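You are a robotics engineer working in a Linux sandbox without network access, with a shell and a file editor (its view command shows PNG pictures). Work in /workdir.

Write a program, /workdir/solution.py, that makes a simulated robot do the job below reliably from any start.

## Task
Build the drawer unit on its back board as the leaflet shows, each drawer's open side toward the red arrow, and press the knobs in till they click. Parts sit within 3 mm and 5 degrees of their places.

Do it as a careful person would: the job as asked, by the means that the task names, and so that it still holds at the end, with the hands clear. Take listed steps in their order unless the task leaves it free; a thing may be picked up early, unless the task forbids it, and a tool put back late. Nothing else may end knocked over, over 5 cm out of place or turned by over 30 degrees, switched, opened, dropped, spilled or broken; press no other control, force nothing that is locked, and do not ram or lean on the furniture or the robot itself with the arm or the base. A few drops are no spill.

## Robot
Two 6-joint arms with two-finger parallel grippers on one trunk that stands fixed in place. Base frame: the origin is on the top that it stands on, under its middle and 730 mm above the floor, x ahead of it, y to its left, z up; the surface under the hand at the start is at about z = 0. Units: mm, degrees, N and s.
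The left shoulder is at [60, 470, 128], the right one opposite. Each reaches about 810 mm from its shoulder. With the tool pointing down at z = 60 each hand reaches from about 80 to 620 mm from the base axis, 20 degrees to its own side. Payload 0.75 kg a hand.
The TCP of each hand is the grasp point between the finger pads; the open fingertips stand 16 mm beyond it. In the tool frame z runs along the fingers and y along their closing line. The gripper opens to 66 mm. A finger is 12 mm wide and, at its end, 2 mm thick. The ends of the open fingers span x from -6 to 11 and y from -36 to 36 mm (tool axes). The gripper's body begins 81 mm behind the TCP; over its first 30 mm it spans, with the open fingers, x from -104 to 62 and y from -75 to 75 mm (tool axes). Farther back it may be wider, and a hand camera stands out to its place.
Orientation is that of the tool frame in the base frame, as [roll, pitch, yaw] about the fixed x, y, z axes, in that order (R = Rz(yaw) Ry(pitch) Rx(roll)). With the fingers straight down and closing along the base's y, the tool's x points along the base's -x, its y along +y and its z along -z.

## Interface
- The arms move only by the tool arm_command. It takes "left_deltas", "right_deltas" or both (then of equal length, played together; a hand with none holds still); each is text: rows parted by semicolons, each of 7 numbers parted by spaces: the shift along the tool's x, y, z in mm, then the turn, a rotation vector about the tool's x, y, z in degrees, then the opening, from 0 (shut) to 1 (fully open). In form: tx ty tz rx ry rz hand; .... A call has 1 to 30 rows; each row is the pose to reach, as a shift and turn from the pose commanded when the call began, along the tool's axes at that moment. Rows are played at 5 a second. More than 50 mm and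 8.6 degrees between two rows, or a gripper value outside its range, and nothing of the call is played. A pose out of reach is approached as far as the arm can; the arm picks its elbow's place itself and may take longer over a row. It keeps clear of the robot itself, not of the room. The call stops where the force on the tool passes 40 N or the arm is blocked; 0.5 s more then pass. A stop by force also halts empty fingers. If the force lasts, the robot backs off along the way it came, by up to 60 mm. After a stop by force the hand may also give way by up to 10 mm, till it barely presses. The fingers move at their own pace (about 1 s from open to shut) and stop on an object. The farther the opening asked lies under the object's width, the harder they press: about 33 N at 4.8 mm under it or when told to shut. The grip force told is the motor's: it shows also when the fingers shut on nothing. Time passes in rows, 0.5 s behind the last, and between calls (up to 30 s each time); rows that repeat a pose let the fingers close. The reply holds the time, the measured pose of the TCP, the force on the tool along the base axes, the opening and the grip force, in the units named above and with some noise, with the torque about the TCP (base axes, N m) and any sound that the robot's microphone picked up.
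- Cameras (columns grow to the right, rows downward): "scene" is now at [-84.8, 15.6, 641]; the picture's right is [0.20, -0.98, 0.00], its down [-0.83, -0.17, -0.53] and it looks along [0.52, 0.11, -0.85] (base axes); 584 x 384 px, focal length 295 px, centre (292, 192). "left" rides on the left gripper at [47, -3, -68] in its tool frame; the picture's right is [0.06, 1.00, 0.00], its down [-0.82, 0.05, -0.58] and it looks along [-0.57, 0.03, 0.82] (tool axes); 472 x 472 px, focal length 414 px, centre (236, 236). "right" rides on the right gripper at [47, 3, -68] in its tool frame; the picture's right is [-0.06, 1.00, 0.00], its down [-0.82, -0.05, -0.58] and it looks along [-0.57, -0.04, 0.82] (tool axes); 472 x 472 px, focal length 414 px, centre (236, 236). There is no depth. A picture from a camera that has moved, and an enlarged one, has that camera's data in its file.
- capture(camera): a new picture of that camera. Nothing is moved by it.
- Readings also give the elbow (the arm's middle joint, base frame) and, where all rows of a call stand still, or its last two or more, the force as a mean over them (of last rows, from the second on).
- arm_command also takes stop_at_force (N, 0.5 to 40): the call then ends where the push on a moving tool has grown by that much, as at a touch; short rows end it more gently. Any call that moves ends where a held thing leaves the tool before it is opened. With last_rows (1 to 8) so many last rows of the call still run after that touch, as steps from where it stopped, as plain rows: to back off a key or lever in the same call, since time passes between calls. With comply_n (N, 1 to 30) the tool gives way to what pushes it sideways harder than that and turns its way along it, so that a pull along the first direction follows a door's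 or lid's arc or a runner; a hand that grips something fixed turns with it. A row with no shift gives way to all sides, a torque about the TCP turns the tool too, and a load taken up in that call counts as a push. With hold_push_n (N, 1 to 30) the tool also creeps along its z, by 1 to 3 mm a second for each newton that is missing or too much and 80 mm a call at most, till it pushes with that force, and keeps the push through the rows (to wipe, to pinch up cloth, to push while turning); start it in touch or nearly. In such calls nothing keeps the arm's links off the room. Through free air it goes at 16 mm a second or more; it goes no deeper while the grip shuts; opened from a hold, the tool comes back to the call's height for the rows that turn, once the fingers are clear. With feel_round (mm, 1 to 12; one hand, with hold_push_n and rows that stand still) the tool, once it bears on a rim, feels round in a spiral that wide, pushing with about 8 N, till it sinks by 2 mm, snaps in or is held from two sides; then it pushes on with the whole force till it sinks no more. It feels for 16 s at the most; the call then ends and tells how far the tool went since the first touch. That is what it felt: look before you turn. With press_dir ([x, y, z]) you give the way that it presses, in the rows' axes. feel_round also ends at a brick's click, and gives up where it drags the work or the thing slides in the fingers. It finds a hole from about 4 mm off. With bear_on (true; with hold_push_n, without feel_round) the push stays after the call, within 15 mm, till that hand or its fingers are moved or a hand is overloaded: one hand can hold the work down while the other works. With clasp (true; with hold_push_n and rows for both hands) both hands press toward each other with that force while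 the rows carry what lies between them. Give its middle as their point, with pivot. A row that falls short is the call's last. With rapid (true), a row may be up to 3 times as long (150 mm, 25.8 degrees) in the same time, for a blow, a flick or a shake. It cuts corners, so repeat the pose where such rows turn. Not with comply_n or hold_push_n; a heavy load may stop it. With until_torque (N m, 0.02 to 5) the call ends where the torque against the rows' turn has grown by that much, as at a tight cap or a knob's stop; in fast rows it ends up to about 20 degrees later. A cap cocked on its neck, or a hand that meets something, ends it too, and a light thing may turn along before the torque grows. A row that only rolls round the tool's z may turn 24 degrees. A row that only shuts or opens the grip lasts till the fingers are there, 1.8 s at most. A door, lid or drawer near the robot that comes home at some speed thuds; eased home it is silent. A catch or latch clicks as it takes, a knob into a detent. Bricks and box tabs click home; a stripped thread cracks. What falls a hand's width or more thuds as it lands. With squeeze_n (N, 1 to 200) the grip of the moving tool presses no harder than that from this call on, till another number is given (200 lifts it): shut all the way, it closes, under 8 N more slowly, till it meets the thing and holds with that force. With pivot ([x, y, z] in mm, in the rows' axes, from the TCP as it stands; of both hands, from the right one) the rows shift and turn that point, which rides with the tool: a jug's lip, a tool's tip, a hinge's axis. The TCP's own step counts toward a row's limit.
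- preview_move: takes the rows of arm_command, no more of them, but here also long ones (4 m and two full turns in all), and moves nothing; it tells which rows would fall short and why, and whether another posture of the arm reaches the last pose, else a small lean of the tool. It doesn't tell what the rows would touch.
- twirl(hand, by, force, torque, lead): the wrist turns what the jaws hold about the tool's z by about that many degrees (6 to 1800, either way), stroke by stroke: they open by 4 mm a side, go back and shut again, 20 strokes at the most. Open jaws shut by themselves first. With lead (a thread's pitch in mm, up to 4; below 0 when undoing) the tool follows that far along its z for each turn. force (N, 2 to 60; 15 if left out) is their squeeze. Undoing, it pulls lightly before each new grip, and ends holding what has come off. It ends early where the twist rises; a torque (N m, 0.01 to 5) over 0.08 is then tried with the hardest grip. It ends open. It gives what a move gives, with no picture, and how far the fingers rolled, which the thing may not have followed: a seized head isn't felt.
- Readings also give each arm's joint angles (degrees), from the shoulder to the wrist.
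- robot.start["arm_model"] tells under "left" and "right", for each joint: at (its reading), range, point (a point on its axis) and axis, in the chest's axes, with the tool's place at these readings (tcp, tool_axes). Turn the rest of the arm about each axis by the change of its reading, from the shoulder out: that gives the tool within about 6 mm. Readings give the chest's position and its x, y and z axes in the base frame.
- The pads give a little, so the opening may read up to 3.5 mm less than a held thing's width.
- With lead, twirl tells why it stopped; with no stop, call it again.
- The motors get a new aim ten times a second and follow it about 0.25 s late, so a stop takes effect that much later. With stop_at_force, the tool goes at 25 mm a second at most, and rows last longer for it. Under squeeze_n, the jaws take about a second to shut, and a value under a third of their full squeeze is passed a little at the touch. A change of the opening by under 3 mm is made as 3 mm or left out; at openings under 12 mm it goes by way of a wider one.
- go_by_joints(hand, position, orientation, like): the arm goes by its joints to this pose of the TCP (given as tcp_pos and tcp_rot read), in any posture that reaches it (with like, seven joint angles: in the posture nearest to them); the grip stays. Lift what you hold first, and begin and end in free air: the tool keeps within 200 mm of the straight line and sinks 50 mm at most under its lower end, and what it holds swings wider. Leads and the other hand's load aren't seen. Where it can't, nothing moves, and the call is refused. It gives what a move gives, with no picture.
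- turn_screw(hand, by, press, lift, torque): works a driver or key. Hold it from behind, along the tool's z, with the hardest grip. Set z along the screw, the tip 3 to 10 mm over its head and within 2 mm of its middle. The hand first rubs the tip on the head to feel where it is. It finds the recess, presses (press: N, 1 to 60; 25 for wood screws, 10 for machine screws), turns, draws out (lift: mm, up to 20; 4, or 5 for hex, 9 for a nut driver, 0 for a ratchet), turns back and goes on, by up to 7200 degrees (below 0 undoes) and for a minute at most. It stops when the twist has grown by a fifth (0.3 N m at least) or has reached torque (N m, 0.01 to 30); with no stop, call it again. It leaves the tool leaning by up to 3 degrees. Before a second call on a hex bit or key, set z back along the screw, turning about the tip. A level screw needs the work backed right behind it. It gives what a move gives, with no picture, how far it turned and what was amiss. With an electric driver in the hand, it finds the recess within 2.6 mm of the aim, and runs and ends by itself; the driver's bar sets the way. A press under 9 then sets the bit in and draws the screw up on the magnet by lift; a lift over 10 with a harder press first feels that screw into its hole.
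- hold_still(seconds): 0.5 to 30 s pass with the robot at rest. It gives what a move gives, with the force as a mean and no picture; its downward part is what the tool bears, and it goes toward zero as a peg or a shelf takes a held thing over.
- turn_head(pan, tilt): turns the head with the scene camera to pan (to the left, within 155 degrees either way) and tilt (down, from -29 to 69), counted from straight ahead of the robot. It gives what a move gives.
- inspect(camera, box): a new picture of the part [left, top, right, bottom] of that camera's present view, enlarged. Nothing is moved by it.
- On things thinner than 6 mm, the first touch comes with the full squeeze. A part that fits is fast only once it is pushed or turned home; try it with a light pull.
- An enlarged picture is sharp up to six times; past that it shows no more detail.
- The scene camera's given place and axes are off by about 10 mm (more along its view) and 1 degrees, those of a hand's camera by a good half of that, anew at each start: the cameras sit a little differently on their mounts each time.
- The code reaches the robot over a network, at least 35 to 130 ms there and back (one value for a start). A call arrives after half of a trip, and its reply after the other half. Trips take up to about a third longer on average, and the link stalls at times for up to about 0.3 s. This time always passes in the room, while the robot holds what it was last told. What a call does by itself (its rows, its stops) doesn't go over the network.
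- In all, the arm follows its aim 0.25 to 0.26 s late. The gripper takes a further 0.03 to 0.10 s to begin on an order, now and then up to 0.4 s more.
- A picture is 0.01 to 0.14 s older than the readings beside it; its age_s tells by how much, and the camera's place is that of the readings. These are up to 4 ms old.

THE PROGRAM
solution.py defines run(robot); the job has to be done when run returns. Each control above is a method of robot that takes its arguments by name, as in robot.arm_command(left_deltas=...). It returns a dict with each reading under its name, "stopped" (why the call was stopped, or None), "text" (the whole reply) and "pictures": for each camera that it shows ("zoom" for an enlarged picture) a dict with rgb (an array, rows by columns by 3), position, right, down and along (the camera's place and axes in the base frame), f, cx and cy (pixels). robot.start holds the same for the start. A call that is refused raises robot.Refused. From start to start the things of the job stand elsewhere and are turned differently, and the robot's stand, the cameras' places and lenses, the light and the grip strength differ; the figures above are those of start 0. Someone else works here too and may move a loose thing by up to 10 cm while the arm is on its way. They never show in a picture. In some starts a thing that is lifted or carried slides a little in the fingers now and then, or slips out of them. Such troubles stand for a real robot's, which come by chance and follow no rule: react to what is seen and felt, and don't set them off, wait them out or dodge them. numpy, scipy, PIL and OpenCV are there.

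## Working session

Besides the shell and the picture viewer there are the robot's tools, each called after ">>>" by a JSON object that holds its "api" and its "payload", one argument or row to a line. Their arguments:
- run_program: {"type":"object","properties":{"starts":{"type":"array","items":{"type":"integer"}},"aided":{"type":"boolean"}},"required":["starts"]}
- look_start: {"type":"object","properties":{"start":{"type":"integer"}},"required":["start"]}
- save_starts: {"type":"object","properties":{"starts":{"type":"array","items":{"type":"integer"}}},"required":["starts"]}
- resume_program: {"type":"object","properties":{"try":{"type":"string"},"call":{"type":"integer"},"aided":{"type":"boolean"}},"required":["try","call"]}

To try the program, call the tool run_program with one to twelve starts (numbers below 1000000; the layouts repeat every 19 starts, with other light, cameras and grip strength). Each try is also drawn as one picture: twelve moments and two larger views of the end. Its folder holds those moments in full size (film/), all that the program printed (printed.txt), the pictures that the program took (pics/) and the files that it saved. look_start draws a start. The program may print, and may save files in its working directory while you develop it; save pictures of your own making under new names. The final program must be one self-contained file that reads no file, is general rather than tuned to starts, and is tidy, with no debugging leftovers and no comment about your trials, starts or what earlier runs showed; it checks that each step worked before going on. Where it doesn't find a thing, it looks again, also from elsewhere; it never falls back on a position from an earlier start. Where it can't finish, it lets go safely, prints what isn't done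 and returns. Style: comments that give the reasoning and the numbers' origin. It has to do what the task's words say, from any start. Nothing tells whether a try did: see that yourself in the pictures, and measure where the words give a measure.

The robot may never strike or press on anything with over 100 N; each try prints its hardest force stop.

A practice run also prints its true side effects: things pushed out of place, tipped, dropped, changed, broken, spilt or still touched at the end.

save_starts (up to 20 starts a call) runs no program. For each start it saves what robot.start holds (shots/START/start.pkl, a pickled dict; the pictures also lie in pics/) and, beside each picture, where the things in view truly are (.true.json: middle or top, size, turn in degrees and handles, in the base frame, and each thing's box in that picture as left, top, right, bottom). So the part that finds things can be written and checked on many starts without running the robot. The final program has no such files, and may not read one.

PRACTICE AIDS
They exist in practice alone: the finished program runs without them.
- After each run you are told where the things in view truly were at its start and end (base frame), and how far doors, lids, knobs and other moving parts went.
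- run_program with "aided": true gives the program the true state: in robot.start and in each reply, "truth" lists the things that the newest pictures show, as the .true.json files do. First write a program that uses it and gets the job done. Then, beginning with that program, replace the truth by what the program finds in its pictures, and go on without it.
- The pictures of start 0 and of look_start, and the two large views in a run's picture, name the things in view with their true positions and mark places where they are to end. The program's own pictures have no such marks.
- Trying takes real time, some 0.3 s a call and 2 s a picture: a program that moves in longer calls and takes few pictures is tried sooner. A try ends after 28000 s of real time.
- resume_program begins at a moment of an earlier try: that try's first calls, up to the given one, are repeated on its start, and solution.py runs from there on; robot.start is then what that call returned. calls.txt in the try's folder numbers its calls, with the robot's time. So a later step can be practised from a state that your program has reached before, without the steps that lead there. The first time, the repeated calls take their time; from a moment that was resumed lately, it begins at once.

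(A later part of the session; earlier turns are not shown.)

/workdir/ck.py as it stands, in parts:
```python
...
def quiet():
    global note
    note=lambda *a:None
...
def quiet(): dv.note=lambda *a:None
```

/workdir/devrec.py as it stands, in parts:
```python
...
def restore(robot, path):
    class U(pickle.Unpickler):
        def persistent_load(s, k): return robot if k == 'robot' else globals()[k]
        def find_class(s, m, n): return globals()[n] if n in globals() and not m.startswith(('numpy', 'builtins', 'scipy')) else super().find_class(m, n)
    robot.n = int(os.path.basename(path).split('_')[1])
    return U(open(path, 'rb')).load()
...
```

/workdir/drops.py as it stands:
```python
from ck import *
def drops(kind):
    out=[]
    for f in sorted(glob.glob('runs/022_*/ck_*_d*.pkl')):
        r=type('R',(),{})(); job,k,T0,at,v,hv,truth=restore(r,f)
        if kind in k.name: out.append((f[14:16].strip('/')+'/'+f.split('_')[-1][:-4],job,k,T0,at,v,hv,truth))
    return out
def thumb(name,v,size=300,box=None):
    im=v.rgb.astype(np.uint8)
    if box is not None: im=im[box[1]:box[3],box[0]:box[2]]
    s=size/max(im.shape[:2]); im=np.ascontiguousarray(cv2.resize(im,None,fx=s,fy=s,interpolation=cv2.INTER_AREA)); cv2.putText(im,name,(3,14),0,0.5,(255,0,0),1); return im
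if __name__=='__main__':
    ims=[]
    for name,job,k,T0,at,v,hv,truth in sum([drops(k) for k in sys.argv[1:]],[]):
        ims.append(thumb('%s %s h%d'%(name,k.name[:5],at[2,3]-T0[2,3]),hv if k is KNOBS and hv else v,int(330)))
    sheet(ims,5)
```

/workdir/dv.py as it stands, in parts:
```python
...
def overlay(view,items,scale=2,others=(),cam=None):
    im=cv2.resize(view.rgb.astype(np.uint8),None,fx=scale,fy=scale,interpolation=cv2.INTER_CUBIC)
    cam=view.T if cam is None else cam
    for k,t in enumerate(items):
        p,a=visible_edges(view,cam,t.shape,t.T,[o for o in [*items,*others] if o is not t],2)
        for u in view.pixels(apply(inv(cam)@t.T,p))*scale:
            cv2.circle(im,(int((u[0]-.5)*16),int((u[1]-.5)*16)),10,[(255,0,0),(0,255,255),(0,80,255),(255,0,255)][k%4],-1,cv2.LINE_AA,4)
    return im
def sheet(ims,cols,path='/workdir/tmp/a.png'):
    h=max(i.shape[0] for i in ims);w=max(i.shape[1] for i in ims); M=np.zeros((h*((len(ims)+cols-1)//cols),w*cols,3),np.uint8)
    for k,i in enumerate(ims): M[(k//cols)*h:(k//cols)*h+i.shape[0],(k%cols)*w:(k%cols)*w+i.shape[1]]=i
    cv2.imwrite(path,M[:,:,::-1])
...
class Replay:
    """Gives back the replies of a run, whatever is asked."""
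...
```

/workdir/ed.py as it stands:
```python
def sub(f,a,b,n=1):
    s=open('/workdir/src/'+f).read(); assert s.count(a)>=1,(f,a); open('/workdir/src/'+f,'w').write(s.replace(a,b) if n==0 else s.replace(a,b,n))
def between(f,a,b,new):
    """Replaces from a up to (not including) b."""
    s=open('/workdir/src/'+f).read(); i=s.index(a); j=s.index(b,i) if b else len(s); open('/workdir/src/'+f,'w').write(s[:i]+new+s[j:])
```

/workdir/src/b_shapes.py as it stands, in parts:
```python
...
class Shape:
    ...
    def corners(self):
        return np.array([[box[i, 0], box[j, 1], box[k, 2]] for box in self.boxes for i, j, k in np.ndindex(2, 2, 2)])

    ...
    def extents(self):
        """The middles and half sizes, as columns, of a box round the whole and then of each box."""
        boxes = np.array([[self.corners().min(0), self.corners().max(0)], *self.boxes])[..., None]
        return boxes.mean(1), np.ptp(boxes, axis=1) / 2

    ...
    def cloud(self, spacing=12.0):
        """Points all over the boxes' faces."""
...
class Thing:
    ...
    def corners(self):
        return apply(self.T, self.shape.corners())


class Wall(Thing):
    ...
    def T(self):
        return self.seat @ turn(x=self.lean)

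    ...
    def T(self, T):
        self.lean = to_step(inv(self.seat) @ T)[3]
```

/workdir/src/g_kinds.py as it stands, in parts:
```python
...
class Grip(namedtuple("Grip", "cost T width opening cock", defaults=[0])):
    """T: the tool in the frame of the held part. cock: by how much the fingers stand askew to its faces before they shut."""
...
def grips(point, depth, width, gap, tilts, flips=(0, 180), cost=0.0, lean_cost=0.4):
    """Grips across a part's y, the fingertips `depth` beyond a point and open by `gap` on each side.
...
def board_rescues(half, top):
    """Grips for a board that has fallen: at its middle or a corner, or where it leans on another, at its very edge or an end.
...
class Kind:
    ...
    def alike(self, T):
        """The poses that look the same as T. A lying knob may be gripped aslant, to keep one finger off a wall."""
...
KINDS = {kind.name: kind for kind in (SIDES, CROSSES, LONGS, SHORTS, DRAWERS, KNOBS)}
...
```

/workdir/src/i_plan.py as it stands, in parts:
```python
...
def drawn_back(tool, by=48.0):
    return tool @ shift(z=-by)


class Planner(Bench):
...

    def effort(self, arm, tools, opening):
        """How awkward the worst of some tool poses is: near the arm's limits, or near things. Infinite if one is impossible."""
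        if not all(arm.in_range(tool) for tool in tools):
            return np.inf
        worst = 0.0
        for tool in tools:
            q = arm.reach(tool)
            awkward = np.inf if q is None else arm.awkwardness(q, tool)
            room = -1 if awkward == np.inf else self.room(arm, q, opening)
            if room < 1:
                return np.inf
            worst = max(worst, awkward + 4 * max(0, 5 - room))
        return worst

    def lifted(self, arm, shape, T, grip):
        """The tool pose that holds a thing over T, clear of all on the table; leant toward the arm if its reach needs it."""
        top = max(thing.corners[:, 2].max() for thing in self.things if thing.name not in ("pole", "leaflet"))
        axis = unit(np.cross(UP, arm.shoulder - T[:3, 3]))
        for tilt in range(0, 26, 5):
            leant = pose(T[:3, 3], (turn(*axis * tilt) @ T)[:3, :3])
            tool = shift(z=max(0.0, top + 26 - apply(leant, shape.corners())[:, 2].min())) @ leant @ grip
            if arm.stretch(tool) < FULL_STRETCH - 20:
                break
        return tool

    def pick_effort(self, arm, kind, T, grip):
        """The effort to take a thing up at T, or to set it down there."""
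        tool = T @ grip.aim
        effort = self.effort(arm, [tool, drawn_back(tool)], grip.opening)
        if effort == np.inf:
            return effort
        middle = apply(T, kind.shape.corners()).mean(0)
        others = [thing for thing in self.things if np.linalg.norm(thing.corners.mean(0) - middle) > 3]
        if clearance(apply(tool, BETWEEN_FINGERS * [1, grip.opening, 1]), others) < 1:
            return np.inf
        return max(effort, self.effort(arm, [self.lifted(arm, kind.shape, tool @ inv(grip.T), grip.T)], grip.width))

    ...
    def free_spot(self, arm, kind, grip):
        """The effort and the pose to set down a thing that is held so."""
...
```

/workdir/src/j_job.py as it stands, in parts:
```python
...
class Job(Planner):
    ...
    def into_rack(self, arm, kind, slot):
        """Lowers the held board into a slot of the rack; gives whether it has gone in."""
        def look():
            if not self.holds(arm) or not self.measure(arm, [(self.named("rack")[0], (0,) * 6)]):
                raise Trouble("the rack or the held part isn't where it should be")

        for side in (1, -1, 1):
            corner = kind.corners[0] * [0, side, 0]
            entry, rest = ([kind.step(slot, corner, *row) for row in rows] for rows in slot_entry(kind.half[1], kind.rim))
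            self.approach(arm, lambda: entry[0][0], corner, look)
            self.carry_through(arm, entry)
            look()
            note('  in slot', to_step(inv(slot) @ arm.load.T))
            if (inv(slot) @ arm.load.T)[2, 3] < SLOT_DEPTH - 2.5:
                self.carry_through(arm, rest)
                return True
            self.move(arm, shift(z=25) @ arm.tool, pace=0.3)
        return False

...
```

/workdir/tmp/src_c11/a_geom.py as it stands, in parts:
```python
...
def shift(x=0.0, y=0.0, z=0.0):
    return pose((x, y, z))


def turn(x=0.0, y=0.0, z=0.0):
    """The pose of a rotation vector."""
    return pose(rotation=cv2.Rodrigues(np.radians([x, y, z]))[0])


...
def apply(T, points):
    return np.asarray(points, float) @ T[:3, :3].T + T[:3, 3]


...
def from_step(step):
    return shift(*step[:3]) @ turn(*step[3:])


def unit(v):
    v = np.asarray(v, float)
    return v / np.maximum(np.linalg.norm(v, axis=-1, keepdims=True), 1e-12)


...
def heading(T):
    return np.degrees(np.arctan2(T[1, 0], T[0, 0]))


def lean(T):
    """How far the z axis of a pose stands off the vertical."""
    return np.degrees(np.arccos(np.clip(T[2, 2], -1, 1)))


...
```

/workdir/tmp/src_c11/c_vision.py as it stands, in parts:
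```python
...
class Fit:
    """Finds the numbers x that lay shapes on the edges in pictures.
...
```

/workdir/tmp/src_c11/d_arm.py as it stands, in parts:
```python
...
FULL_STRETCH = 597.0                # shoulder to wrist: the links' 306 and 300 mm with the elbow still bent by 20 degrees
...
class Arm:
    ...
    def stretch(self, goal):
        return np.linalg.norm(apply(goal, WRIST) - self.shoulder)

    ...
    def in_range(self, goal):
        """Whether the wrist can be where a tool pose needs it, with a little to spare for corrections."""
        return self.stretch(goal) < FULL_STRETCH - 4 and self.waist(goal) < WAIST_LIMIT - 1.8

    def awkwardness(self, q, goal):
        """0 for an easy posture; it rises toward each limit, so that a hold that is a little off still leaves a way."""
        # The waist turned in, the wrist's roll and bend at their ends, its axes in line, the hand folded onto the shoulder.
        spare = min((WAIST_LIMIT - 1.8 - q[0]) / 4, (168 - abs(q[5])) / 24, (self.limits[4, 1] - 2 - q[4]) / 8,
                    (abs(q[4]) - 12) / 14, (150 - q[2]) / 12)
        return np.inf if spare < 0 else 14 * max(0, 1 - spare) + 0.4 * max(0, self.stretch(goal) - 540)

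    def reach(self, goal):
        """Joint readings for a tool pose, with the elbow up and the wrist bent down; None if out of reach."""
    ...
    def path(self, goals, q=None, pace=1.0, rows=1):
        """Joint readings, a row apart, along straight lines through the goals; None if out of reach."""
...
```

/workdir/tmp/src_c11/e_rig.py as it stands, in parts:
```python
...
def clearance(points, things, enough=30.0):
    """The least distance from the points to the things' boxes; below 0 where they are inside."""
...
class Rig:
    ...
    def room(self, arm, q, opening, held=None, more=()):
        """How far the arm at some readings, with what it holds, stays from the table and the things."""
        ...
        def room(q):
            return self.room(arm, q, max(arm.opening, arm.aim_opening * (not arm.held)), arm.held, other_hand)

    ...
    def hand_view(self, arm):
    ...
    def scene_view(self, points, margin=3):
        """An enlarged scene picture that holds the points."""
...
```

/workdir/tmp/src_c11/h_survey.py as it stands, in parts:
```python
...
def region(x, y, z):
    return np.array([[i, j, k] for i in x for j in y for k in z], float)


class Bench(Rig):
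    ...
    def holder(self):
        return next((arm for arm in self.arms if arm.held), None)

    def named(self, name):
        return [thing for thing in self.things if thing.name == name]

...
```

```bash
cd /workdir; python3 dg.py 25 | cut -c1-330; grep -h "approach" runs/025_start2/notes.txt | head -50 | tr '\n' ' ' | sed 's/  approach//g'
```

```text
== 0 | S(l) DROP
   T[the side board isn't in the hand as it should be @44] found(0.2) | S(l>) | S(l) i. | S(l) DROP
   T[the side board isn't in the hand as it should be @129] found(175) | S(l4>)
   T[the left arm stopped: stopped in row 6 (left hand): the force on the tool p @155] found(0.1) found(142) | S(l74>)
   T[a side board isn't where it was @186] found(23.) | S(l24>)
   T[the left arm stopped: stopped in row 4 (left hand): the held thing left the @211] found(4.1) | S:none
   T[no side board is within reach @231] | S:none
   T[no side board is within reach @244] | S:none
   T[no side board is within reach @257]
== 12 | S(l) DROP
   T[the side board isn't in the hand as it should be @44] found(112) | S(l) i. | S(l77>) | S(l) DROP
   T[the side board isn't in the hand as it should be @135] found(0.2) | S(l) i. | C(l) DROP
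   T[the cross board isn't in the hand as it should be @196] found(0.5) | C(l) i...... | C(l1) i...... | L(l) DROP
   T[the long divider isn't in the hand as it should be @308] found(89.) | L:none
   T[no long divider is within reach @322] | L:none
   T[no long divider is within reach @332] | L:none
   T[no long divider is within reach @342] | L:none
   T[no long divider is within reach @352] | L:none
   T[no long divider is within reach @362] | L:none
   T[no long divider is within reach @372]
== 2 | S(l) DROP
   T[the side board isn't in the hand as it should be @44] found(0.1) | S(l>) | S(l) i. | S(l) DROP
   T[the side board isn't in the hand as it should be @128] found(0.2) | S(l) i. | C(l) DROP
   T[the cross board isn't in the hand as it should be @186] found(0.1) | C(l>) | C(l) i...... | C(l10) DROP
   T[the cross board isn't in the hand as it should be @276] found(89.) | C(l90>) | C(l10) i...... | L(l) DROP
   T[the long divider isn't in the hand as it should be @360] found(25.) | L(l26)
   T[the fingers didn't close on the long divider @384] found(28.) | L:none
   T[no long divider is within reach @402] found(1.3) | L(l27>) | L(l) i...... | Sh(l1) i..... | Sh(l10) DROP
   T[the short divider isn't in the hand as it should be @536] found(111) | Sh:none
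   T[no short divider is within reach @548] | Sh:none
   T[no short divider is within reach @556] | Sh:none
   T[no short divider is within reach @564] | Sh:none
   T[no short divider is within reach @572] | Sh:none
   T[no short divider is within reach @580] | Sh:none
   T[no short divider is within reach @588]
== 5 draw | S(l) DROP
   T[the side board isn't in the hand as it should be @66] found(0.2) | S(l) i.F0+ i. | S(l) DROP
   T[the side board isn't in the hand as it should be @143] found(0.3) | S(l>) | S(l) i. | C(l) DROP
   T[the cross board isn't in the hand as it should be @232] | C:none
   T[no cross board is to be seen @262] | C:none
   T[no cross board is to be seen @284] | C:none
   T[no cross board is to be seen @306] | C:none
   T[no cross board is to be seen @328] | C:none
   T[no cross board is to be seen @350] | C:none
   T[no cross board is to be seen @372]
 [-1.68 -0.38 86.65]  [-0.93 -0.31  7.46]  [-3.11 -0.97 95.7 ]  [ 0.24 -1.5   9.12]  [-0.22 -1.17  5.71]  [-0.87 -0.56  3.83]  [-0.66 -1.33  4.28]  [-1.47  0.52 96.74]  [-0.18 -2.63  6.64]  [-0.65 -1.6   3.56]  [-0.24 -0.43  3.69]  [-0.96  0.49 88.26]  [ 0.33 -0.53  6.76]  [-1.3  -1.91 22.65]  [-1.04  1.01  4.92]  [-0.36  0.4   4.18]  [-2.47  1.1  87.54]  [0.54 0.39 5.48]  [-0.75  0.12 24.6 ]  [ 0.28 -0.87  5.61]  [-0.12 -0.19 89.07]  [ 0.64 -0.28  6.53]  [-1.55 -0.14 22.8 ]  [-0.63 -1.22  4.74]  [ 0.96 -0.26  3.99]  [-1.32  0.43 23.18]  [-1.47  0.49  4.75]  [-1.36  1.51  2.19]  [-1.73  0.15  3.44]  [-0.37 -0.06  3.67] 
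```

```bash
cd /workdir; cat sn.py; sed -n '/^DROP/,$p' runs/025_start0/notes.txt | grep -v -E "^again|  measure|  held|approach" | cut -c1-200 | head -90
```

```text
import sys,re,glob
# nt.py run start from to [kinds]: compact notes
f=glob.glob('runs/%03d_start%s/notes.txt'%(int(sys.argv[1]),sys.argv[2]))[0]
L=open(f).read().split('\n'); a=sys.argv[3] if len(sys.argv)>3 else ''; b=sys.argv[4] if len(sys.argv)>4 and sys.argv[4] else 'Traceback'
keep=sys.argv[5].split(',') if len(sys.argv)>5 else None
on=False
for l in L:
    if a in l: on=True
    if on and b in l: break
    if not on or (keep and not any(l.strip().startswith(k) for k in keep)): continue
    if l.strip().startswith('measure') and not (keep and 'measure' in keep and 'X' in keep):
        m=re.findall(r'\[([^\]]*)\]',l); h=list(map(int,m[1].split())); e=list(map(int,m[2].split()))
        l='  m '+' '.join('%d/%d'%p for p in zip(h,e))+(' |'+' '.join(m[3].split()[-6:]) if len(m)>3 else '')
    l=re.sub(r'(-?\d+\.\d)\d',r'\1',re.sub(r'(?<=\S) +',' ',l)).replace('array','').replace('[ ','[').replace(' ]',']')
    print(l[:170])
DROP side board [428.44 377.78  50.  ] call 41
TROUBLE the side board isn't in the hand as it should be t 80.30 call 44
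  fallen [44, 43]
found side board [426.96 377.59  25.77] 0.28 None
drawers [(array([143., -42.]), -102, 'pale'), (array([ 288., -186.]), -87, 'pale'), (array([422.,  27.]), -84, 'pale'), (array([ 157., -152.]), -120, 'dark'), (array([261., -41.]), -115, 'dark'), (arr
checkpoint r after call 62 t 103.60
draw 12.71 inf None
plan side board None 113.20 ('left', array([426.96, 377.59,  25.77]), 0, 12, array([443.55, 366.55,   8.  ])) t 103.60 call 62
  at grip [ 0.54 -1.53 -0.29  0.07 -0.01 -0.2 ]
  width 11.20
  in slot [ 0.29 -1.85  5.6  -0.38  0.17 -0.02]
  set down True [ 0.28 -0.51 -0.22 -0.17 -0.03 -0.07]
plan side board None 5.17 ('left', array([443.55, 366.55,   8.  ]), 0, 12, False) t 139.30 call 85
  at grip [-0.23  0.12 -0.85  0.04  0.18  0.09]
  width 11.20
insert side board [(0, 0), (0, 0), (3, 0), (9, 0)] t 148.80
  played [ 1.51  2.42  0.45  0.34 -0.2   0.25] [-2.8  5.2 12.5]
  off [-0.35 -0.01  0.37  0.82 -0.03 -0.09]
  seat True [-0.48  0.08  0.46  0.14  0.04 -0.13] False
checkpoint s0 after call 116 t 179.90
plan side board None 20.37 ('left', array([402.26, 366.7 ,   8.  ]), 0, 12, False) t 179.90 call 116
  at grip [ 0.21 -1.82  0.86  0.21  0.02 -0.24]
  width 11.20
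DROP side board [409.84 375.94  54.05] call 126
TROUBLE the side board isn't in the hand as it should be t 206.20 call 129
  fallen [11, 10, 6]
found side board [358.55 394.68  88.41] 175.72 None
  fallen []
  fallen []
drawers [(array([143., -42.]), -102, 'pale'), (array([ 288., -186.]), -87, 'pale'), (array([422.,  27.]), -84, 'pale'), (array([ 157., -152.]), -120, 'dark'), (array([261., -41.]), -115, 'dark'), (arr
checkpoint r after call 152 t 274.60
plan side board None 109.52 ('left', array([358.55, 394.68,  88.41]), 4, 12, array([361.55, 367.15,   8.  ])) t 274.60 call 152
TROUBLE the left arm stopped: stopped in row 6 (left hand): the force on the tool passed its limit at 58 N (the readings are from after the stop); the commanded pose is now the measured one t 282.00 c
  fallen []
  fallen []
  fallen [24, 24, 23, 23, 7, -15, -16]
found cross board [362.08 367.04   8.13] 0.18 None
  fallen [24, 18, 11, 8, 1]
found side board [371.71 386.13  97.46] 142.11 None
drawers [(array([143., -42.]), -102, 'pale'), (array([ 288., -186.]), -87, 'pale'), (array([422.,  27.]), -84, 'pale'), (array([ 157., -152.]), -120, 'dark'), (array([261., -41.]), -115, 'dark'), (arr
checkpoint r after call 184 t 372.10
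plan side board None 162.31 ('left', array([371.71, 386.13,  97.46]), 74, 12, array([402.73, 391.85,   8.  ])) t 372.10 call 184
TROUBLE a side board isn't where it was t 380.40 call 186
  fallen []
  fallen [85, 83, 13, 7, 3]
found side board [404.13 385.26  22.55] 23.55 None
drawers [(array([143., -42.]), -102, 'pale'), (array([ 288., -186.]), -87, 'pale'), (array([422.,  27.]), -84, 'pale'), (array([ 157., -152.]), -120, 'dark'), (array([261., -41.]), -115, 'dark'), (arr
checkpoint r after call 207 t 432.30
plan side board None 147.29 ('left', array([404.13, 385.26,  22.55]), 24, 12, array([402.55, 366.85,   8.  ])) t 432.30 call 207
  at grip [-0.01 -1.44  0.02  0.14  0.07  0.26]
TROUBLE the left arm stopped: stopped in row 4 (left hand): the held thing left the tool; the commanded pose is now the measured one t 444.90 call 211
  fallen [34, 32, -3, -4]
found cross board [362.3  367.22   8.24] 4.11 None
drawers [(array([143., -42.]), -102, 'pale'), (array([ 288., -186.]), -87, 'pale'), (array([422.,  27.]), -84, 'pale'), (array([ 157., -152.]), -120, 'dark'), (array([261., -41.]), -115, 'dark'), (arr
checkpoint r after call 231 t 473.00
plan side board None inf None t 473.00 call 231
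TROUBLE no side board is within reach t 473.00 call 231
drawers [(array([143., -42.]), -102, 'pale'), (array([ 288., -186.]), -87, 'pale'), (array([422.,  27.]), -84, 'pale'), (array([ 157., -152.]), -120, 'dark'), (array([261., -41.]), -115, 'dark'), (arr
checkpoint r after call 244 t 473.00
plan side board None inf None t 473.00 call 244
TROUBLE no side board is within reach t 473.00 call 244
drawers [(array([143., -42.]), -102, 'pale'), (array([ 288., -186.]), -87, 'pale'), (array([422.,  27.]), -84, 'pale'), (array([ 157., -152.]), -120, 'dark'), (array([261., -41.]), -115, 'dark'), (arr
checkpoint r after call 257 t 473.00
plan side board None inf None t 473.00 call 257
TROUBLE no side board is within reach t 473.00 call 257
drawers [(array([143., -42.]), -102, 'pale'), (array([ 288., -186.]), -87, 'pale'), (array([422.,  27.]), -84, 'pale'), (array([ 157., -152.]), -120, 'dark'), (array([261., -41.]), -115, 'dark'), (arr
checkpoint r after call 270 t 473.00
```

```bash
cd /workdir; sed -n '20,60p' dv.py; sed -n '/^DROP long/,/checkpoint s4/p' runs/025_start2/notes.txt | grep -v -E "^again|  measure|approach|^drawers|played|off|depths" | cut -c1-200 | head -40
```

```text
def picfiles(folder): return sorted((f for f in glob.glob(folder+'/pics/*.png') if '/000_' not in f),key=lambda f:int(f.split('/')[-1].split('_')[0]))
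class Replay:
    """Gives back the replies of a run, whatever is asked."""
    class Refused(Exception): pass
    def __init__(s,folder):
        s.folder=folder; s.log=pickle.load(open(folder+'/calls.pkl','rb')); s.k=0
        n=int(folder.rstrip('/').split('start')[-1])
        if os.path.exists(folder+'/start.pkl'): s.start=pickle.load(open(folder+'/start.pkl','rb'))
        else: s.start=pickle.load(open(f'/workdir/shots/{n}/start.pkl','rb'))
        s.files=picfiles(folder); s.p=0
    def __getattr__(s,name):
        def g(**k):
            n,nm,kk,r=s.log[s.k]; s.k+=1; assert nm==name,(n,nm,name)
            r=dict(r)
            if name in('capture','inspect'):
                r['pictures']={kk['camera'] if name=='capture' else 'zoom':loadpic(s.files[s.p])}; s.p+=1
            return r
        return g
import os
def note(*a):
    print(*[('%.2f' % x if isinstance(x, float) else x) for x in a])
def pics_at(folder,calls,size=420,cols=4,kinds=('capture','inspect')):
    """A sheet of the last pictures taken at or before these calls."""
    log=pickle.load(open(folder+'/calls.pkl','rb')); files=picfiles(folder)
    taken=[(c[0],c[1],f) for c,f in zip([c for c in log if c[1] in('capture','inspect')],files)]; ims=[]
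    for n in calls:
        for kind in kinds:
            m,_,f=[t for t in taken if t[0]<=n and t[1]==kind][-1]
            im=cv2.imread(f)[:,:,::-1]; s=size/max(im.shape[:2]); im=np.ascontiguousarray(cv2.resize(im,None,fx=s,fy=s,interpolation=cv2.INTER_AREA if s<1 else cv2.INTER_CUBIC))
            cv2.putText(im,'%s:%d'%(folder[-3:],m),(5,20),0,0.6,(255,0,0),2); ims.append(im)
    return ims
DROP long divider [269.63 331.51  60.79] call 357
TROUBLE the long divider isn't in the hand as it should be t 621.00 call 360
  fallen [39, 38, 29, 29, 28, 28, 15, 11, 1, -6, -8]
found long divider [266.47 330.3   27.7 ] 25.62 None
  fallen []
  fallen []
checkpoint r after call 380 t 680.80
plan long divider None 15.73 ('left', array([266.47, 330.3 ,  27.7 ]), 26, 6, False) t 680.80 call 380
  at grip [-0.66 -0.41 -0.77  0.2  -0.15 -0.21]
  width 18.60
TROUBLE the fingers didn't close on the long divider t 690.10 call 384
  fallen []
  fallen [11, 6]
found short divider [283.24 361.65   6.49] 28.82 None
checkpoint r after call 402 t 738.30
plan long divider None inf None t 738.30 call 402
TROUBLE no long divider is within reach t 738.30 call 402
  fallen [9]
found short divider [236.68 333.66  14.  ] 1.31 None
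checkpoint r after call 416 t 763.80
plan long divider None 109.46 ('left', array([268.24, 330.54,  28.51]), 27, 6, array([279.73, 333.8 ,   8.  ])) t 763.80 call 416
  at grip [ 0.11 -1.03 -1.    0.05 -0.12  0.28]
  width 4.80
  held [ 0.67  0.04  0.91  0.09  0.03 -0.1 ]
  held [ 0.65  0.02  1.16  0.11 -0.12  0.06]
  held [ 0.64  0.06  1.16  0.11 -0.14 -0.  ]
  held [ 0.69 -0.01  1.17 -0.14 -0.12  0.15]
  in slot [ 0.68 -0.65  8.38 -0.19  0.07 -0.01]
  set down True [ 0.21 -0.42  0.23 -0.3   0.13 -0.02]
plan long divider None 0.00 ('left', array([279.73, 333.8 ,   8.  ]), 0, 6, False) t 796.00 call 436
  at grip [ 0.01  0.62 -0.64  0.04  0.16  0.21]
  width 5.10
  held [-1.3  -0.04  0.44  0.33 -0.04 -0.12]
  lean [0.31] [180] [200]
  lean [-0.09] [302] [315]
insert long divider [(0, 0), (0, 0), (10, 0), (13, 0)] t 814.30
  held [-1.33 -0.03  0.46  0.08 -0.21 -0.11]
  held [-1.33 -0.06  0.45  0.04 -0.2  -0.09]
  held [-1.32 -0.07  0.42  0.01 -0.2  -0.08]
  lean [0.26] [157] [173]
```

```bash
cd /workdir; export OMP_NUM_THREADS=1 OPENBLAS_NUM_THREADS=1; cat > lostcase.py <<'EOF'
# the searches of a run: (job before, part, views)
from ck import *
import re,dv
def truth_at(log,n): return [r['truth'] for m,_,_,r in log if m<=n and r.get('truth')][-1]
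def lost_cases(run):
    out=[]
    for folder in sorted(glob.glob('runs/%03d_start*'%run)):
        notes=open(folder+'/notes.txt').read(); cks=sorted((int(os.path.basename(f).split('_')[1]),f) for f in glob.glob(folder+'/ck_*'))
        for m in re.finditer(r'DROP (.*?) \[(.*?)\] call (\d+)',notes):
            name,at,n=m.group(1),np.array(m.group(2).split(),float),int(m.group(3))
            if name in('knob','drawer'): continue
            r=Replay(folder); r.t=0; job=restore(r,[f for k,f in cks if k<=n][-1])
            if job.holder() or not job.named(name): continue
            plan=re.findall(r"plan .*?array\(\[(.*?)\]",notes[:m.start()])[-1]; p=np.array(plan.split(','),float)
            part=min(job.named(name),key=lambda t:np.linalg.norm(t.T[:2,3]-p[:2])); job.things.remove(part)
            end,f=[c for c in cks if c[0]>n][0]; after=restore(r,f); job.unit.T=after.unit.T
            ks=[i for i,c in enumerate(r.log) if n+2<c[0]<=end and c[1]=='capture']
            j=[i for i in range(ks[0]) if r.log[i][1]=='inspect'][-1]
            def pic(i): r.k=i; r.p=sum(c[1] in('capture','inspect') for c in r.log[:i])
            def read(i):
                for a in job.arms: a.read([c[3] for c in r.log[:i] if c[1]=='arm_command'][-1]); a.trim=a.base
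            read(j); pic(j); views=[(job.scene_view(region((0,1),(0,1),(0,1))),job.left.blinds+job.right.blinds)]
            for k in ks[:2]:
                if any(c[1]=='inspect' for c in r.log[j+1:k]): break
                read(k); pic(k); arm=job.left if r.log[k][2]['camera']=='left' else job.right; views.append((job.hand_view(arm),arm.blinds))
            tr=[t for t in truth_at(r.log,r.log[ks[0]][0])+truth_at(r.log,r.log[j][0]) if name.split()[0] in t['name']]
            b=job.left.base
            tr=max(tr,key=lambda t:min([np.linalg.norm(apply(b,t['centre'])-o.corners.mean(0)) for o in job.things]+[np.linalg.norm(apply(b,t['centre'])-apply(job.unit.T@s.places[0],[0,0,40])) for s in job.done]),default=None)
            out.append(dict(name='%s:%d'%(folder[5:8]+'/'+folder[14:],n),job=job,part=part,at=at,views=views,truth=tr))
    return out
if __name__=='__main__':
    quiet(); ims=[]
    for c in lost_cases(25):
        tr=c['truth']; print(c['name'],c['part'].name,len(c['views']),tr and (apply(c['job'].left.base,tr['centre']).round(),tr['yaw'],tr['tilt']))
        if c['name'] in sys.argv[1:]: ims+=[overlay(v,[t for t in c['job'].things if t.name in KINDS],500/max(v.size),b) for v,b in c['views']]+[np.zeros((5,5,3),np.uint8)]*(3-len(c['views']))
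    sheet(ims,3)
EOF
python3 lostcase.py 025/5:229 025/0:126 025/2:357
```

```text
025/0:41 side board 2 (array([423., 378.,  68.]), -90.0, 0)
025/0:126 side board 2 (array([382., 386.,  60.]), -90.0, 27)
025/12:41 side board 2 (array([517., 487.,  21.]), -88.0, 112)
025/12:132 side board 2 (array([478., 476.,  68.]), 88.0, 180)
025/12:193 cross board 2 (array([327., 490.,  68.]), -93.0, 0)
025/12:305 long divider 2 (array([330., 468.,  29.]), -91.0, 90)
025/2:41 side board 2 (array([435., 341.,  68.]), -89.0, 0)
025/2:125 side board 2 (array([415., 299.,  68.]), -88.0, 0)
025/2:183 cross board 2 (array([340., 337.,  68.]), -92.0, 0)
025/2:273 cross board 2 (array([351., 328.,  32.]), -94.0, 90)
025/2:357 long divider 2 (array([253., 330.,  61.]), -90.0, 26)
025/2:533 short divider 2 (array([141., 314.,  16.]), -85.0, 111)
025/5:63 side board 2 (array([475., 388.,  68.]), -93.0, 0)
025/5:140 side board 2 (array([404., 385.,  68.]), -88.0, 0)
025/5:229 cross board 3 (array([352., 379.,  60.]), -90.0, 28)
```

View /workdir/tmp/a.png

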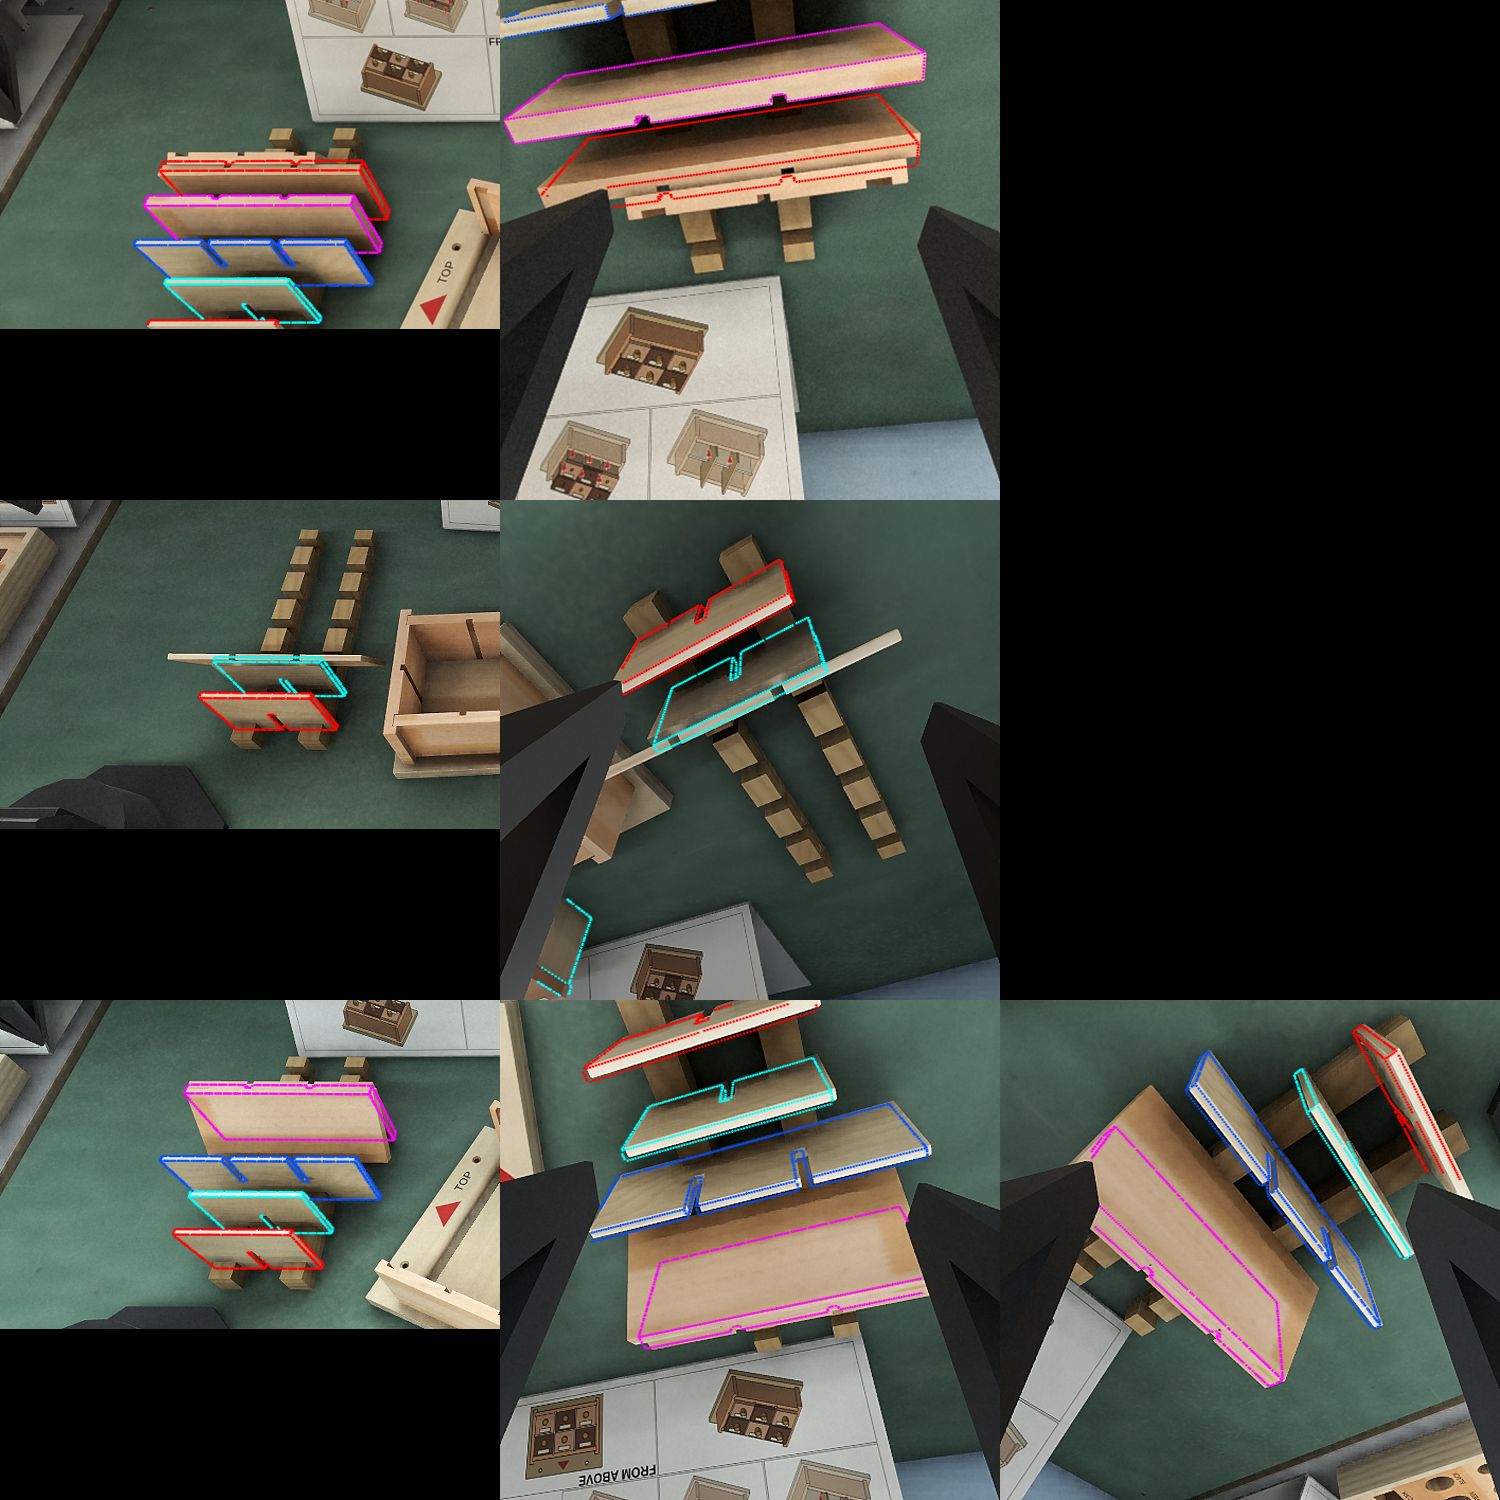

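```bash
cd /workdir; export OMP_NUM_THREADS=1 OPENBLAS_NUM_THREADS=1; cat > allcases.py <<'EOF'
from lostcase import *
import drops
def all_cases():
    C=lost_cases(24)+lost_cases(25)
    for name,job,k,T0,at,v,hv,truth in sum([drops.drops(k) for k in ('board','divider')],[]):
        tr=max([t for t in truth if k.name.split()[0] in t['name']] or truth,key=lambda t:min(np.linalg.norm(apply(job.left.base,t['centre'])-o.corners.mean(0)) for o in job.things))
        if not hasattr(job,'walls'): job.walls=[]
        job.mistrust=Counter()
        C.append(dict(name=name,job=job,part=Thing(k.name,k.shape,T0),at=at[:3,3],views=[(w,[]) for w in(v,hv) if w],truth=tr))
    return C
def true_poses(c):
    tr=c['truth']; job=c['job']; top=KINDS[c['part'].name].top; ctr=apply(job.left.base,tr['centre'])
    return [shift(*ctr)@turn(z=heading(job.left.base)+tr['yaw'])@turn(x=s*tr['tilt'])@f@shift(z=-top/2) for s in(1,-1) for f in (np.eye(4),turn(z=180))]
if __name__=='__main__':
    quiet()
    for c in all_cases():
        tr=c['truth']
        if not tr or not 8<min(tr['tilt'],180-tr['tilt'])<50: continue
        shape=c['part'].shape; views=c['views']; others=c['job'].things; res=[]
        middle=shape.extents()[0][0,:,0]
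        for T in true_poses(c):
            T=T@shift(*middle)
            @lru_cache(maxsize=1)
            def poses(*x):
                cameras = [shift(*error) @ view.T for (view, _), error in zip(views, np.reshape((0, 0, 0) + x[6:], (-1, 3)))]
                return cameras, T @ from_step(x[:6]) @ shift(*-middle)
            fit = Fit([(view, shape, lambda x, k=k: (poses(*x)[0][k], poses(*x)[1]), others + blinds) for k, (view, blinds) in enumerate(views)], [10] * 6 + [1] * 3 * (len(views) - 1), (10, 7, 4, 2.5, 1.5))
            res.append((round(fit.merit),fit.hits,fit.expected,fit.x.round(1),round(clearance(apply(poses(*fit.x)[1],shape.cloud()),others),1)))
        print(c['name'],c['part'].name,tr['tilt'],*max(res,key=lambda r:r[0]))
EOF
python3 allcases.py
```

```text
024/33:60 side board 10 43 [169 210] [170 213] [ 2.1  4.4 -2.1  0.3 -0.2 -0.9  1.1 -0.1  1.1] -1.3
024/4:40 side board 19 -16 [68 85] [157 210] [ 3.2  2.3 -0.2 -1.1  0.5  2.7  0.   0.6  0.4] -3.9
024/44:245 short divider 23 14 [104  89] [114 143] [ 1.4  0.9  1.2  0.7 -0.1 -0.1  0.7  0.3  0.5] -2.9
025/0:126 side board 27 40 [141 214] [144 214] [ 0.7  2.5 -2.1  0.3  0.  -0.1 -0.  -0.4 -0.3] -1.0
025/2:357 long divider 26 39 [212 189] [215 191] [-0.  -2.4  1.8 -0.4 -0.   0.   0.5  0.1  0.4] -1.0
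025/5:229 cross board 28 32 [202 199 298] [251 336 335] [ 3.   5.3  1.6  0.7  0.2  0.2  1.3 -2.4  0.6  1.6  0.3 -0.4] -1.3
14/d0 side board 23 0 [157 149] [235 241] [ 0.6  4.3 -0.4  3.6  0.5 -0.1  0.7 -0.3  0.4] -2.5
```

```bash
cd /workdir; export OMP_NUM_THREADS=1 OPENBLAS_NUM_THREADS=1; cat > t19.py <<'EOF'
from ck import *
quiet()
def why(job,thing):
    kind=KINDS[thing.name]; arm=job.left; cnt=Counter(); best={}
    for k,g in enumerate(kind.rescues):
        for T in kind.alike(thing.T):
            tool=T@g.aim
            if lean(tool)<=95: continue
            r=None
            for t in (tool,drawn_back(tool)):
                if r: break
                q=arm.reach(t) if arm.in_range(t) else None
                if q is None: r='reach'
                elif arm.awkwardness(q,t)==np.inf: r='awkward'
                elif job.room(arm,q,g.opening)<1: r='room'; best[k]=(round(job.room(arm,q,g.opening),1),g.cock,round(180-lean(g.T)),g.T[:3,3].round(),round(180-lean(tool)))
            if not r and job.pick_effort(arm,kind,T,g)==np.inf: r='lift'
            if not r:
                job.things.remove(thing); r='ok' if job.free_spot(arm,kind,g)[0]<np.inf else 'nospot'; job.things.append(thing)
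                print(r,g.cock,round(180-lean(g.T)),g.T[:3,3].round(),round(180-lean(tool)))
            cnt[r]+=1
    print(cnt); print(*sorted(best.values(),key=lambda b:-b[0])[:6],sep='\n')
for run,ck in (('025_start12','ck_32*_r'),('025_start2','ck_54*_r')):
    f=sorted(glob.glob('runs/%s/%s.pkl'%(run,ck)))[0]; job=restore(type('R',(),{})(),f)
    th=[t for t in job.things if t.fallen and t.name==job.todo[0].kind.name][0]; print(f,th.T.round(2)); why(job,th)
job,kn,T=restore(type('R',(),{})(),'tmp/bd/ck_000_bd_33_d3.pkl'); th=Thing(kn,KINDS[kn].shape,T,fallen=True); job.things.append(th); print(T.round(2)); why(job,th)
EOF
python3 t19.py
```

```text
runs/025_start12/ck_322_r.pkl [[ -0.03   0.01   1.   299.45]
 [ -1.     0.01  -0.03 468.07]
 [ -0.01  -1.     0.01  27.62]
 [  0.     0.     0.     1.  ]]
nospot 35 85 [-91.   0.  48.] 55
nospot -35 85 [-90.   0.  57.] 55
nospot 35 85 [-99.   0.  34.] 55
nospot -35 85 [-98.   0.  43.] 55
nospot 44 85 [-91.   0.  48.] 46
nospot -44 85 [-90.   0.  57.] 46
nospot 44 85 [-99.   0.  34.] 46
nospot -44 85 [-98.   0.  43.] 46
nospot 35 85 [-91.   0.  59.] 55
nospot -35 85 [-90.   0.  68.] 55
nospot 44 85 [-91.   0.  59.] 46
nospot -44 85 [-90.   0.  68.] 46
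Counter({'room': 261, 'lift': 55, 'reach': 51, 'awkward': 13, 'nospot': 12})
(np.float64(0.9), 35, 40, array([81.,  0., 77.]), 55)
(np.float64(0.6), -44, 20, array([84.,  0., 64.]), 46)
(np.float64(0.5), -35, 20, array([84.,  0., 64.]), 55)
(np.float64(0.4), 35, 40, array([81.,  0., 66.]), 55)
(np.float64(0.1), -35, 40, array([-89.,   0.,  53.]), 55)
(np.float64(-0.3), 44, 0, array([-4.,  0., 83.]), 46)
runs/025_start2/ck_548_r.pkl [[  0.08  -0.36  -0.93 173.54]
 [ -1.    -0.03  -0.07 316.93]
 [ -0.01   0.93  -0.36  29.63]
 [  0.     0.     0.     1.  ]]
Counter({'reach': 249, 'awkward': 15})

[[ -0.02  -0.     1.   270.42]
 [  1.     0.     0.02 322.93]
 [ -0.     1.     0.    27.8 ]
 [  0.     0.     0.     1.  ]]
Counter({'room': 320, 'reach': 46, 'lift': 20, 'awkward': 6})
(np.float64(0.7), 44, 70, array([-46.,   0.,  72.]), 46)
(np.float64(0.7), -44, 70, array([-49.,   0.,  63.]), 46)
(np.float64(0.7), 44, 85, array([49.,  0., 59.]), 46)
(np.float64(0.7), -44, 85, array([48.,  0., 68.]), 46)
(np.float64(0.5), -44, 70, array([46.,  0., 72.]), 46)
(np.float64(0.4), 44, 85, array([49.,  0., 48.]), 46)
```

```bash
cd /workdir; export OMP_NUM_THREADS=1 OPENBLAS_NUM_THREADS=1; cat > /tmp/e4.py <<'EOF'
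from ed import *
between('g_kinds.py','def board_rescues','# A drawer is held by its front','''def board_rescues(half, top):
    """Grips for a board that has fallen: at its middle or a corner, deep or shallow, with the jaws wide or narrow.

    The hand is too broad to lie parallel to a board that lies on the rails. Its jaws are set round the edge askew
    instead, and turn the board as they shut.
    """
    sides = [(x, tilt) for x in (0, half[0] - 22) for tilt in (-20, 0, 20, 40, 55)] + [(half[0] - 22, 70), (half[0] - 22, 85)]
    return [Grip(cost + 0.6 * abs(cock) + 0.15 * abs(tilt) + 0.05 * x, grip.T, grip.width, grip.opening + 0.4 * abs(cock), cock)
            for (x, tilt), s, (depth, gap, cost), cock
            in product(sides, (1, -1), ((24, 7, 0), (13, 7, 12), (13, 3, 22)), (0, 12, -12, 24, -24, 35, -35, 44, -44)) if x or s > 0
            for grip in grips((s * x, 0, top - depth), 0, 2 * half[1], gap, (s * tilt,))]


''')
EOF
python3 /tmp/e4.py; sed -i "s/if not r and job.pick_effort(arm,kind,T,g)==np.inf: r='lift'/if not r and job.pick_effort(arm,kind,T,g)==np.inf: L=job.lifted(arm,kind.shape,tool@inv(g.T),g.T); r='gap' if job.effort(arm,[L],g.width)<np.inf else 'lift range' if not arm.in_range(L) else 'lift reach' if arm.reach(L) is None else 'lift awk %s'%(arm.reach(L)\/20).round()/" t19.py; python3 t19.py | cut -c1-600
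```

```text
runs/025_start12/ck_322_r.pkl [[ -0.03   0.01   1.   299.45]
 [ -1.     0.01  -0.03 468.07]
 [ -0.01  -1.     0.01  27.62]
 [  0.     0.     0.     1.  ]]
nospot 35 85 [-91.   0.  48.] 55
nospot -35 85 [-90.   0.  57.] 55
nospot 44 85 [-91.   0.  48.] 46
nospot -44 85 [-90.   0.  57.] 46
nospot 35 85 [-91.   0.  59.] 55
nospot -35 85 [-90.   0.  68.] 55
nospot 44 85 [-91.   0.  59.] 46
nospot -44 85 [-90.   0.  68.] 46
nospot 35 85 [-91.   0.  59.] 55
nospot -35 85 [-90.   0.  68.] 55
nospot 44 85 [-91.   0.  59.] 46
nospot -44 85 [-90.   0.  68.] 46
Counter({'room': 293, 'lift reach': 69, 'reach': 64, 'awkward': 16, 'nospot': 12, 'lift awk [0. 1. 4. 0. 6. 5.]': 1, 'lift awk [ 1.  1.  4.  0.  6. -4.]': 1})
(np.float64(0.9), 35, 40, array([81.,  0., 77.]), 55)
(np.float64(0.9), 35, 40, array([81.,  0., 77.]), 55)
(np.float64(0.6), -44, 20, array([84.,  0., 64.]), 46)
(np.float64(0.5), -35, 20, array([84.,  0., 64.]), 55)
(np.float64(0.4), 35, 40, array([81.,  0., 66.]), 55)
(np.float64(-0.3), 44, 55, array([85.,  0., 75.]), 46)
runs/025_start2/ck_548_r.pkl [[  0.08  -0.36  -0.93 173.54]
 [ -1.    -0.03  -0.07 316.93]
 [ -0.01   0.93  -0.36  29.63]
 [  0.     0.     0.     1.  ]]
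Counter({'reach': 283, 'awkward': 17})

[[ -0.02  -0.     1.   270.42]
 [  1.     0.     0.02 322.93]
 [ -0.     1.     0.    27.8 ]
 [  0.     0.     0.     1.  ]]
Counter({'room': 388, 'reach': 54, 'awkward': 10, 'gap': 4})
(np.float64(0.7), 44, 70, array([-46.,   0.,  72.]), 46)
(np.float64(0.7), -44, 70, array([-49.,   0.,  63.]), 46)
(np.float64(0.7), 44, 85, array([49.,  0., 59.]), 46)
(np.float64(0.7), -44, 85, array([48.,  0., 68.]), 46)
(np.float64(0.5), -44, 70, array([46.,  0., 72.]), 46)
(np.float64(0.4), 44, 85, array([49.,  0., 48.]), 46)
```

```bash
cd /workdir; export OMP_NUM_THREADS=1 OPENBLAS_NUM_THREADS=1; cat > /tmp/e5.py <<'EOF'
from ed import *
sub('g_kinds.py',' + [(half[0] - 22, 70), (half[0] - 22, 85)]',' + [(half[0] - 22, 70)]')
sub('i_plan.py','def effort(self, arm, tools, opening):','def effort(self, arm, tools, opening, least_room=1.0):')
sub('i_plan.py','''            room = -1 if awkward == np.inf else self.room(arm, q, opening)
            if room < 1:''','''            room = -np.inf if awkward == np.inf else self.room(arm, q, opening)
            if room < least_room:''')
sub('i_plan.py','effort = self.effort(arm, [tool, drawn_back(tool)], grip.opening)\n        if effort == np.inf:\n            return effort\n        middle',
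 'effort = self.effort(arm, [tool, drawn_back(tool)], grip.opening, -0.5 if grip.cock else 1)     # the boxes are generous\n        if effort == np.inf:\n            return effort\n        middle')
sub('i_plan.py','            if arm.stretch(tool) < FULL_STRETCH - 20:\n','            if arm.stretch(tool) < FULL_STRETCH - 20 and (lean(tool) > 150 or arm.reach(shift(z=15) @ tool) is not None):\n')
EOF
python3 /tmp/e5.py; python3 t19.py | cut -c1-200 | grep -v "^(np" | awk '/^ok/{n++; if(n%6!=1) next} {print}'
```

```text
runs/025_start12/ck_322_r.pkl [[ -0.03   0.01   1.   299.45]
 [ -1.     0.01  -0.03 468.07]
 [ -0.01  -1.     0.01  27.62]
 [  0.     0.     0.     1.  ]]
ok 35 0 [70.  0. 67.] 55
ok -44 0 [79.  0. 67.] 46
ok 44 20 [-84.   0.  64.] 46
nospot 35 70 [-91.   0.  52.] 55
ok 35 0 [70.  0. 78.] 55
nospot 44 70 [-91.   0.  52.] 46
ok -44 70 [-88.   0.  61.] 46
ok 35 55 [-90.   0.  67.] 55
ok 35 0 [70.  0. 78.] 55
ok -44 40 [-81.   0.  77.] 46
ok -44 0 [79.  0. 78.] 46
ok 35 55 [-90.   0.  67.] 55
ok 35 70 [-91.   0.  63.] 55
ok -44 55 [-85.   0.  75.] 46
Counter({'room': 257, 'ok': 69, 'reach': 64, 'awkward': 16, 'nospot': 2})
runs/025_start2/ck_548_r.pkl [[  0.08  -0.36  -0.93 173.54]
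 [ -1.    -0.03  -0.07 316.93]
 [ -0.01   0.93  -0.36  29.63]
 [  0.     0.     0.     1.  ]]
Counter({'reach': 241, 'awkward': 11})

[[ -0.02  -0.     1.   270.42]
 [  1.     0.     0.02 322.93]
 [ -0.     1.     0.    27.8 ]
 [  0.     0.     0.     1.  ]]
Counter({'room': 344, 'reach': 54, 'awkward': 10})
```

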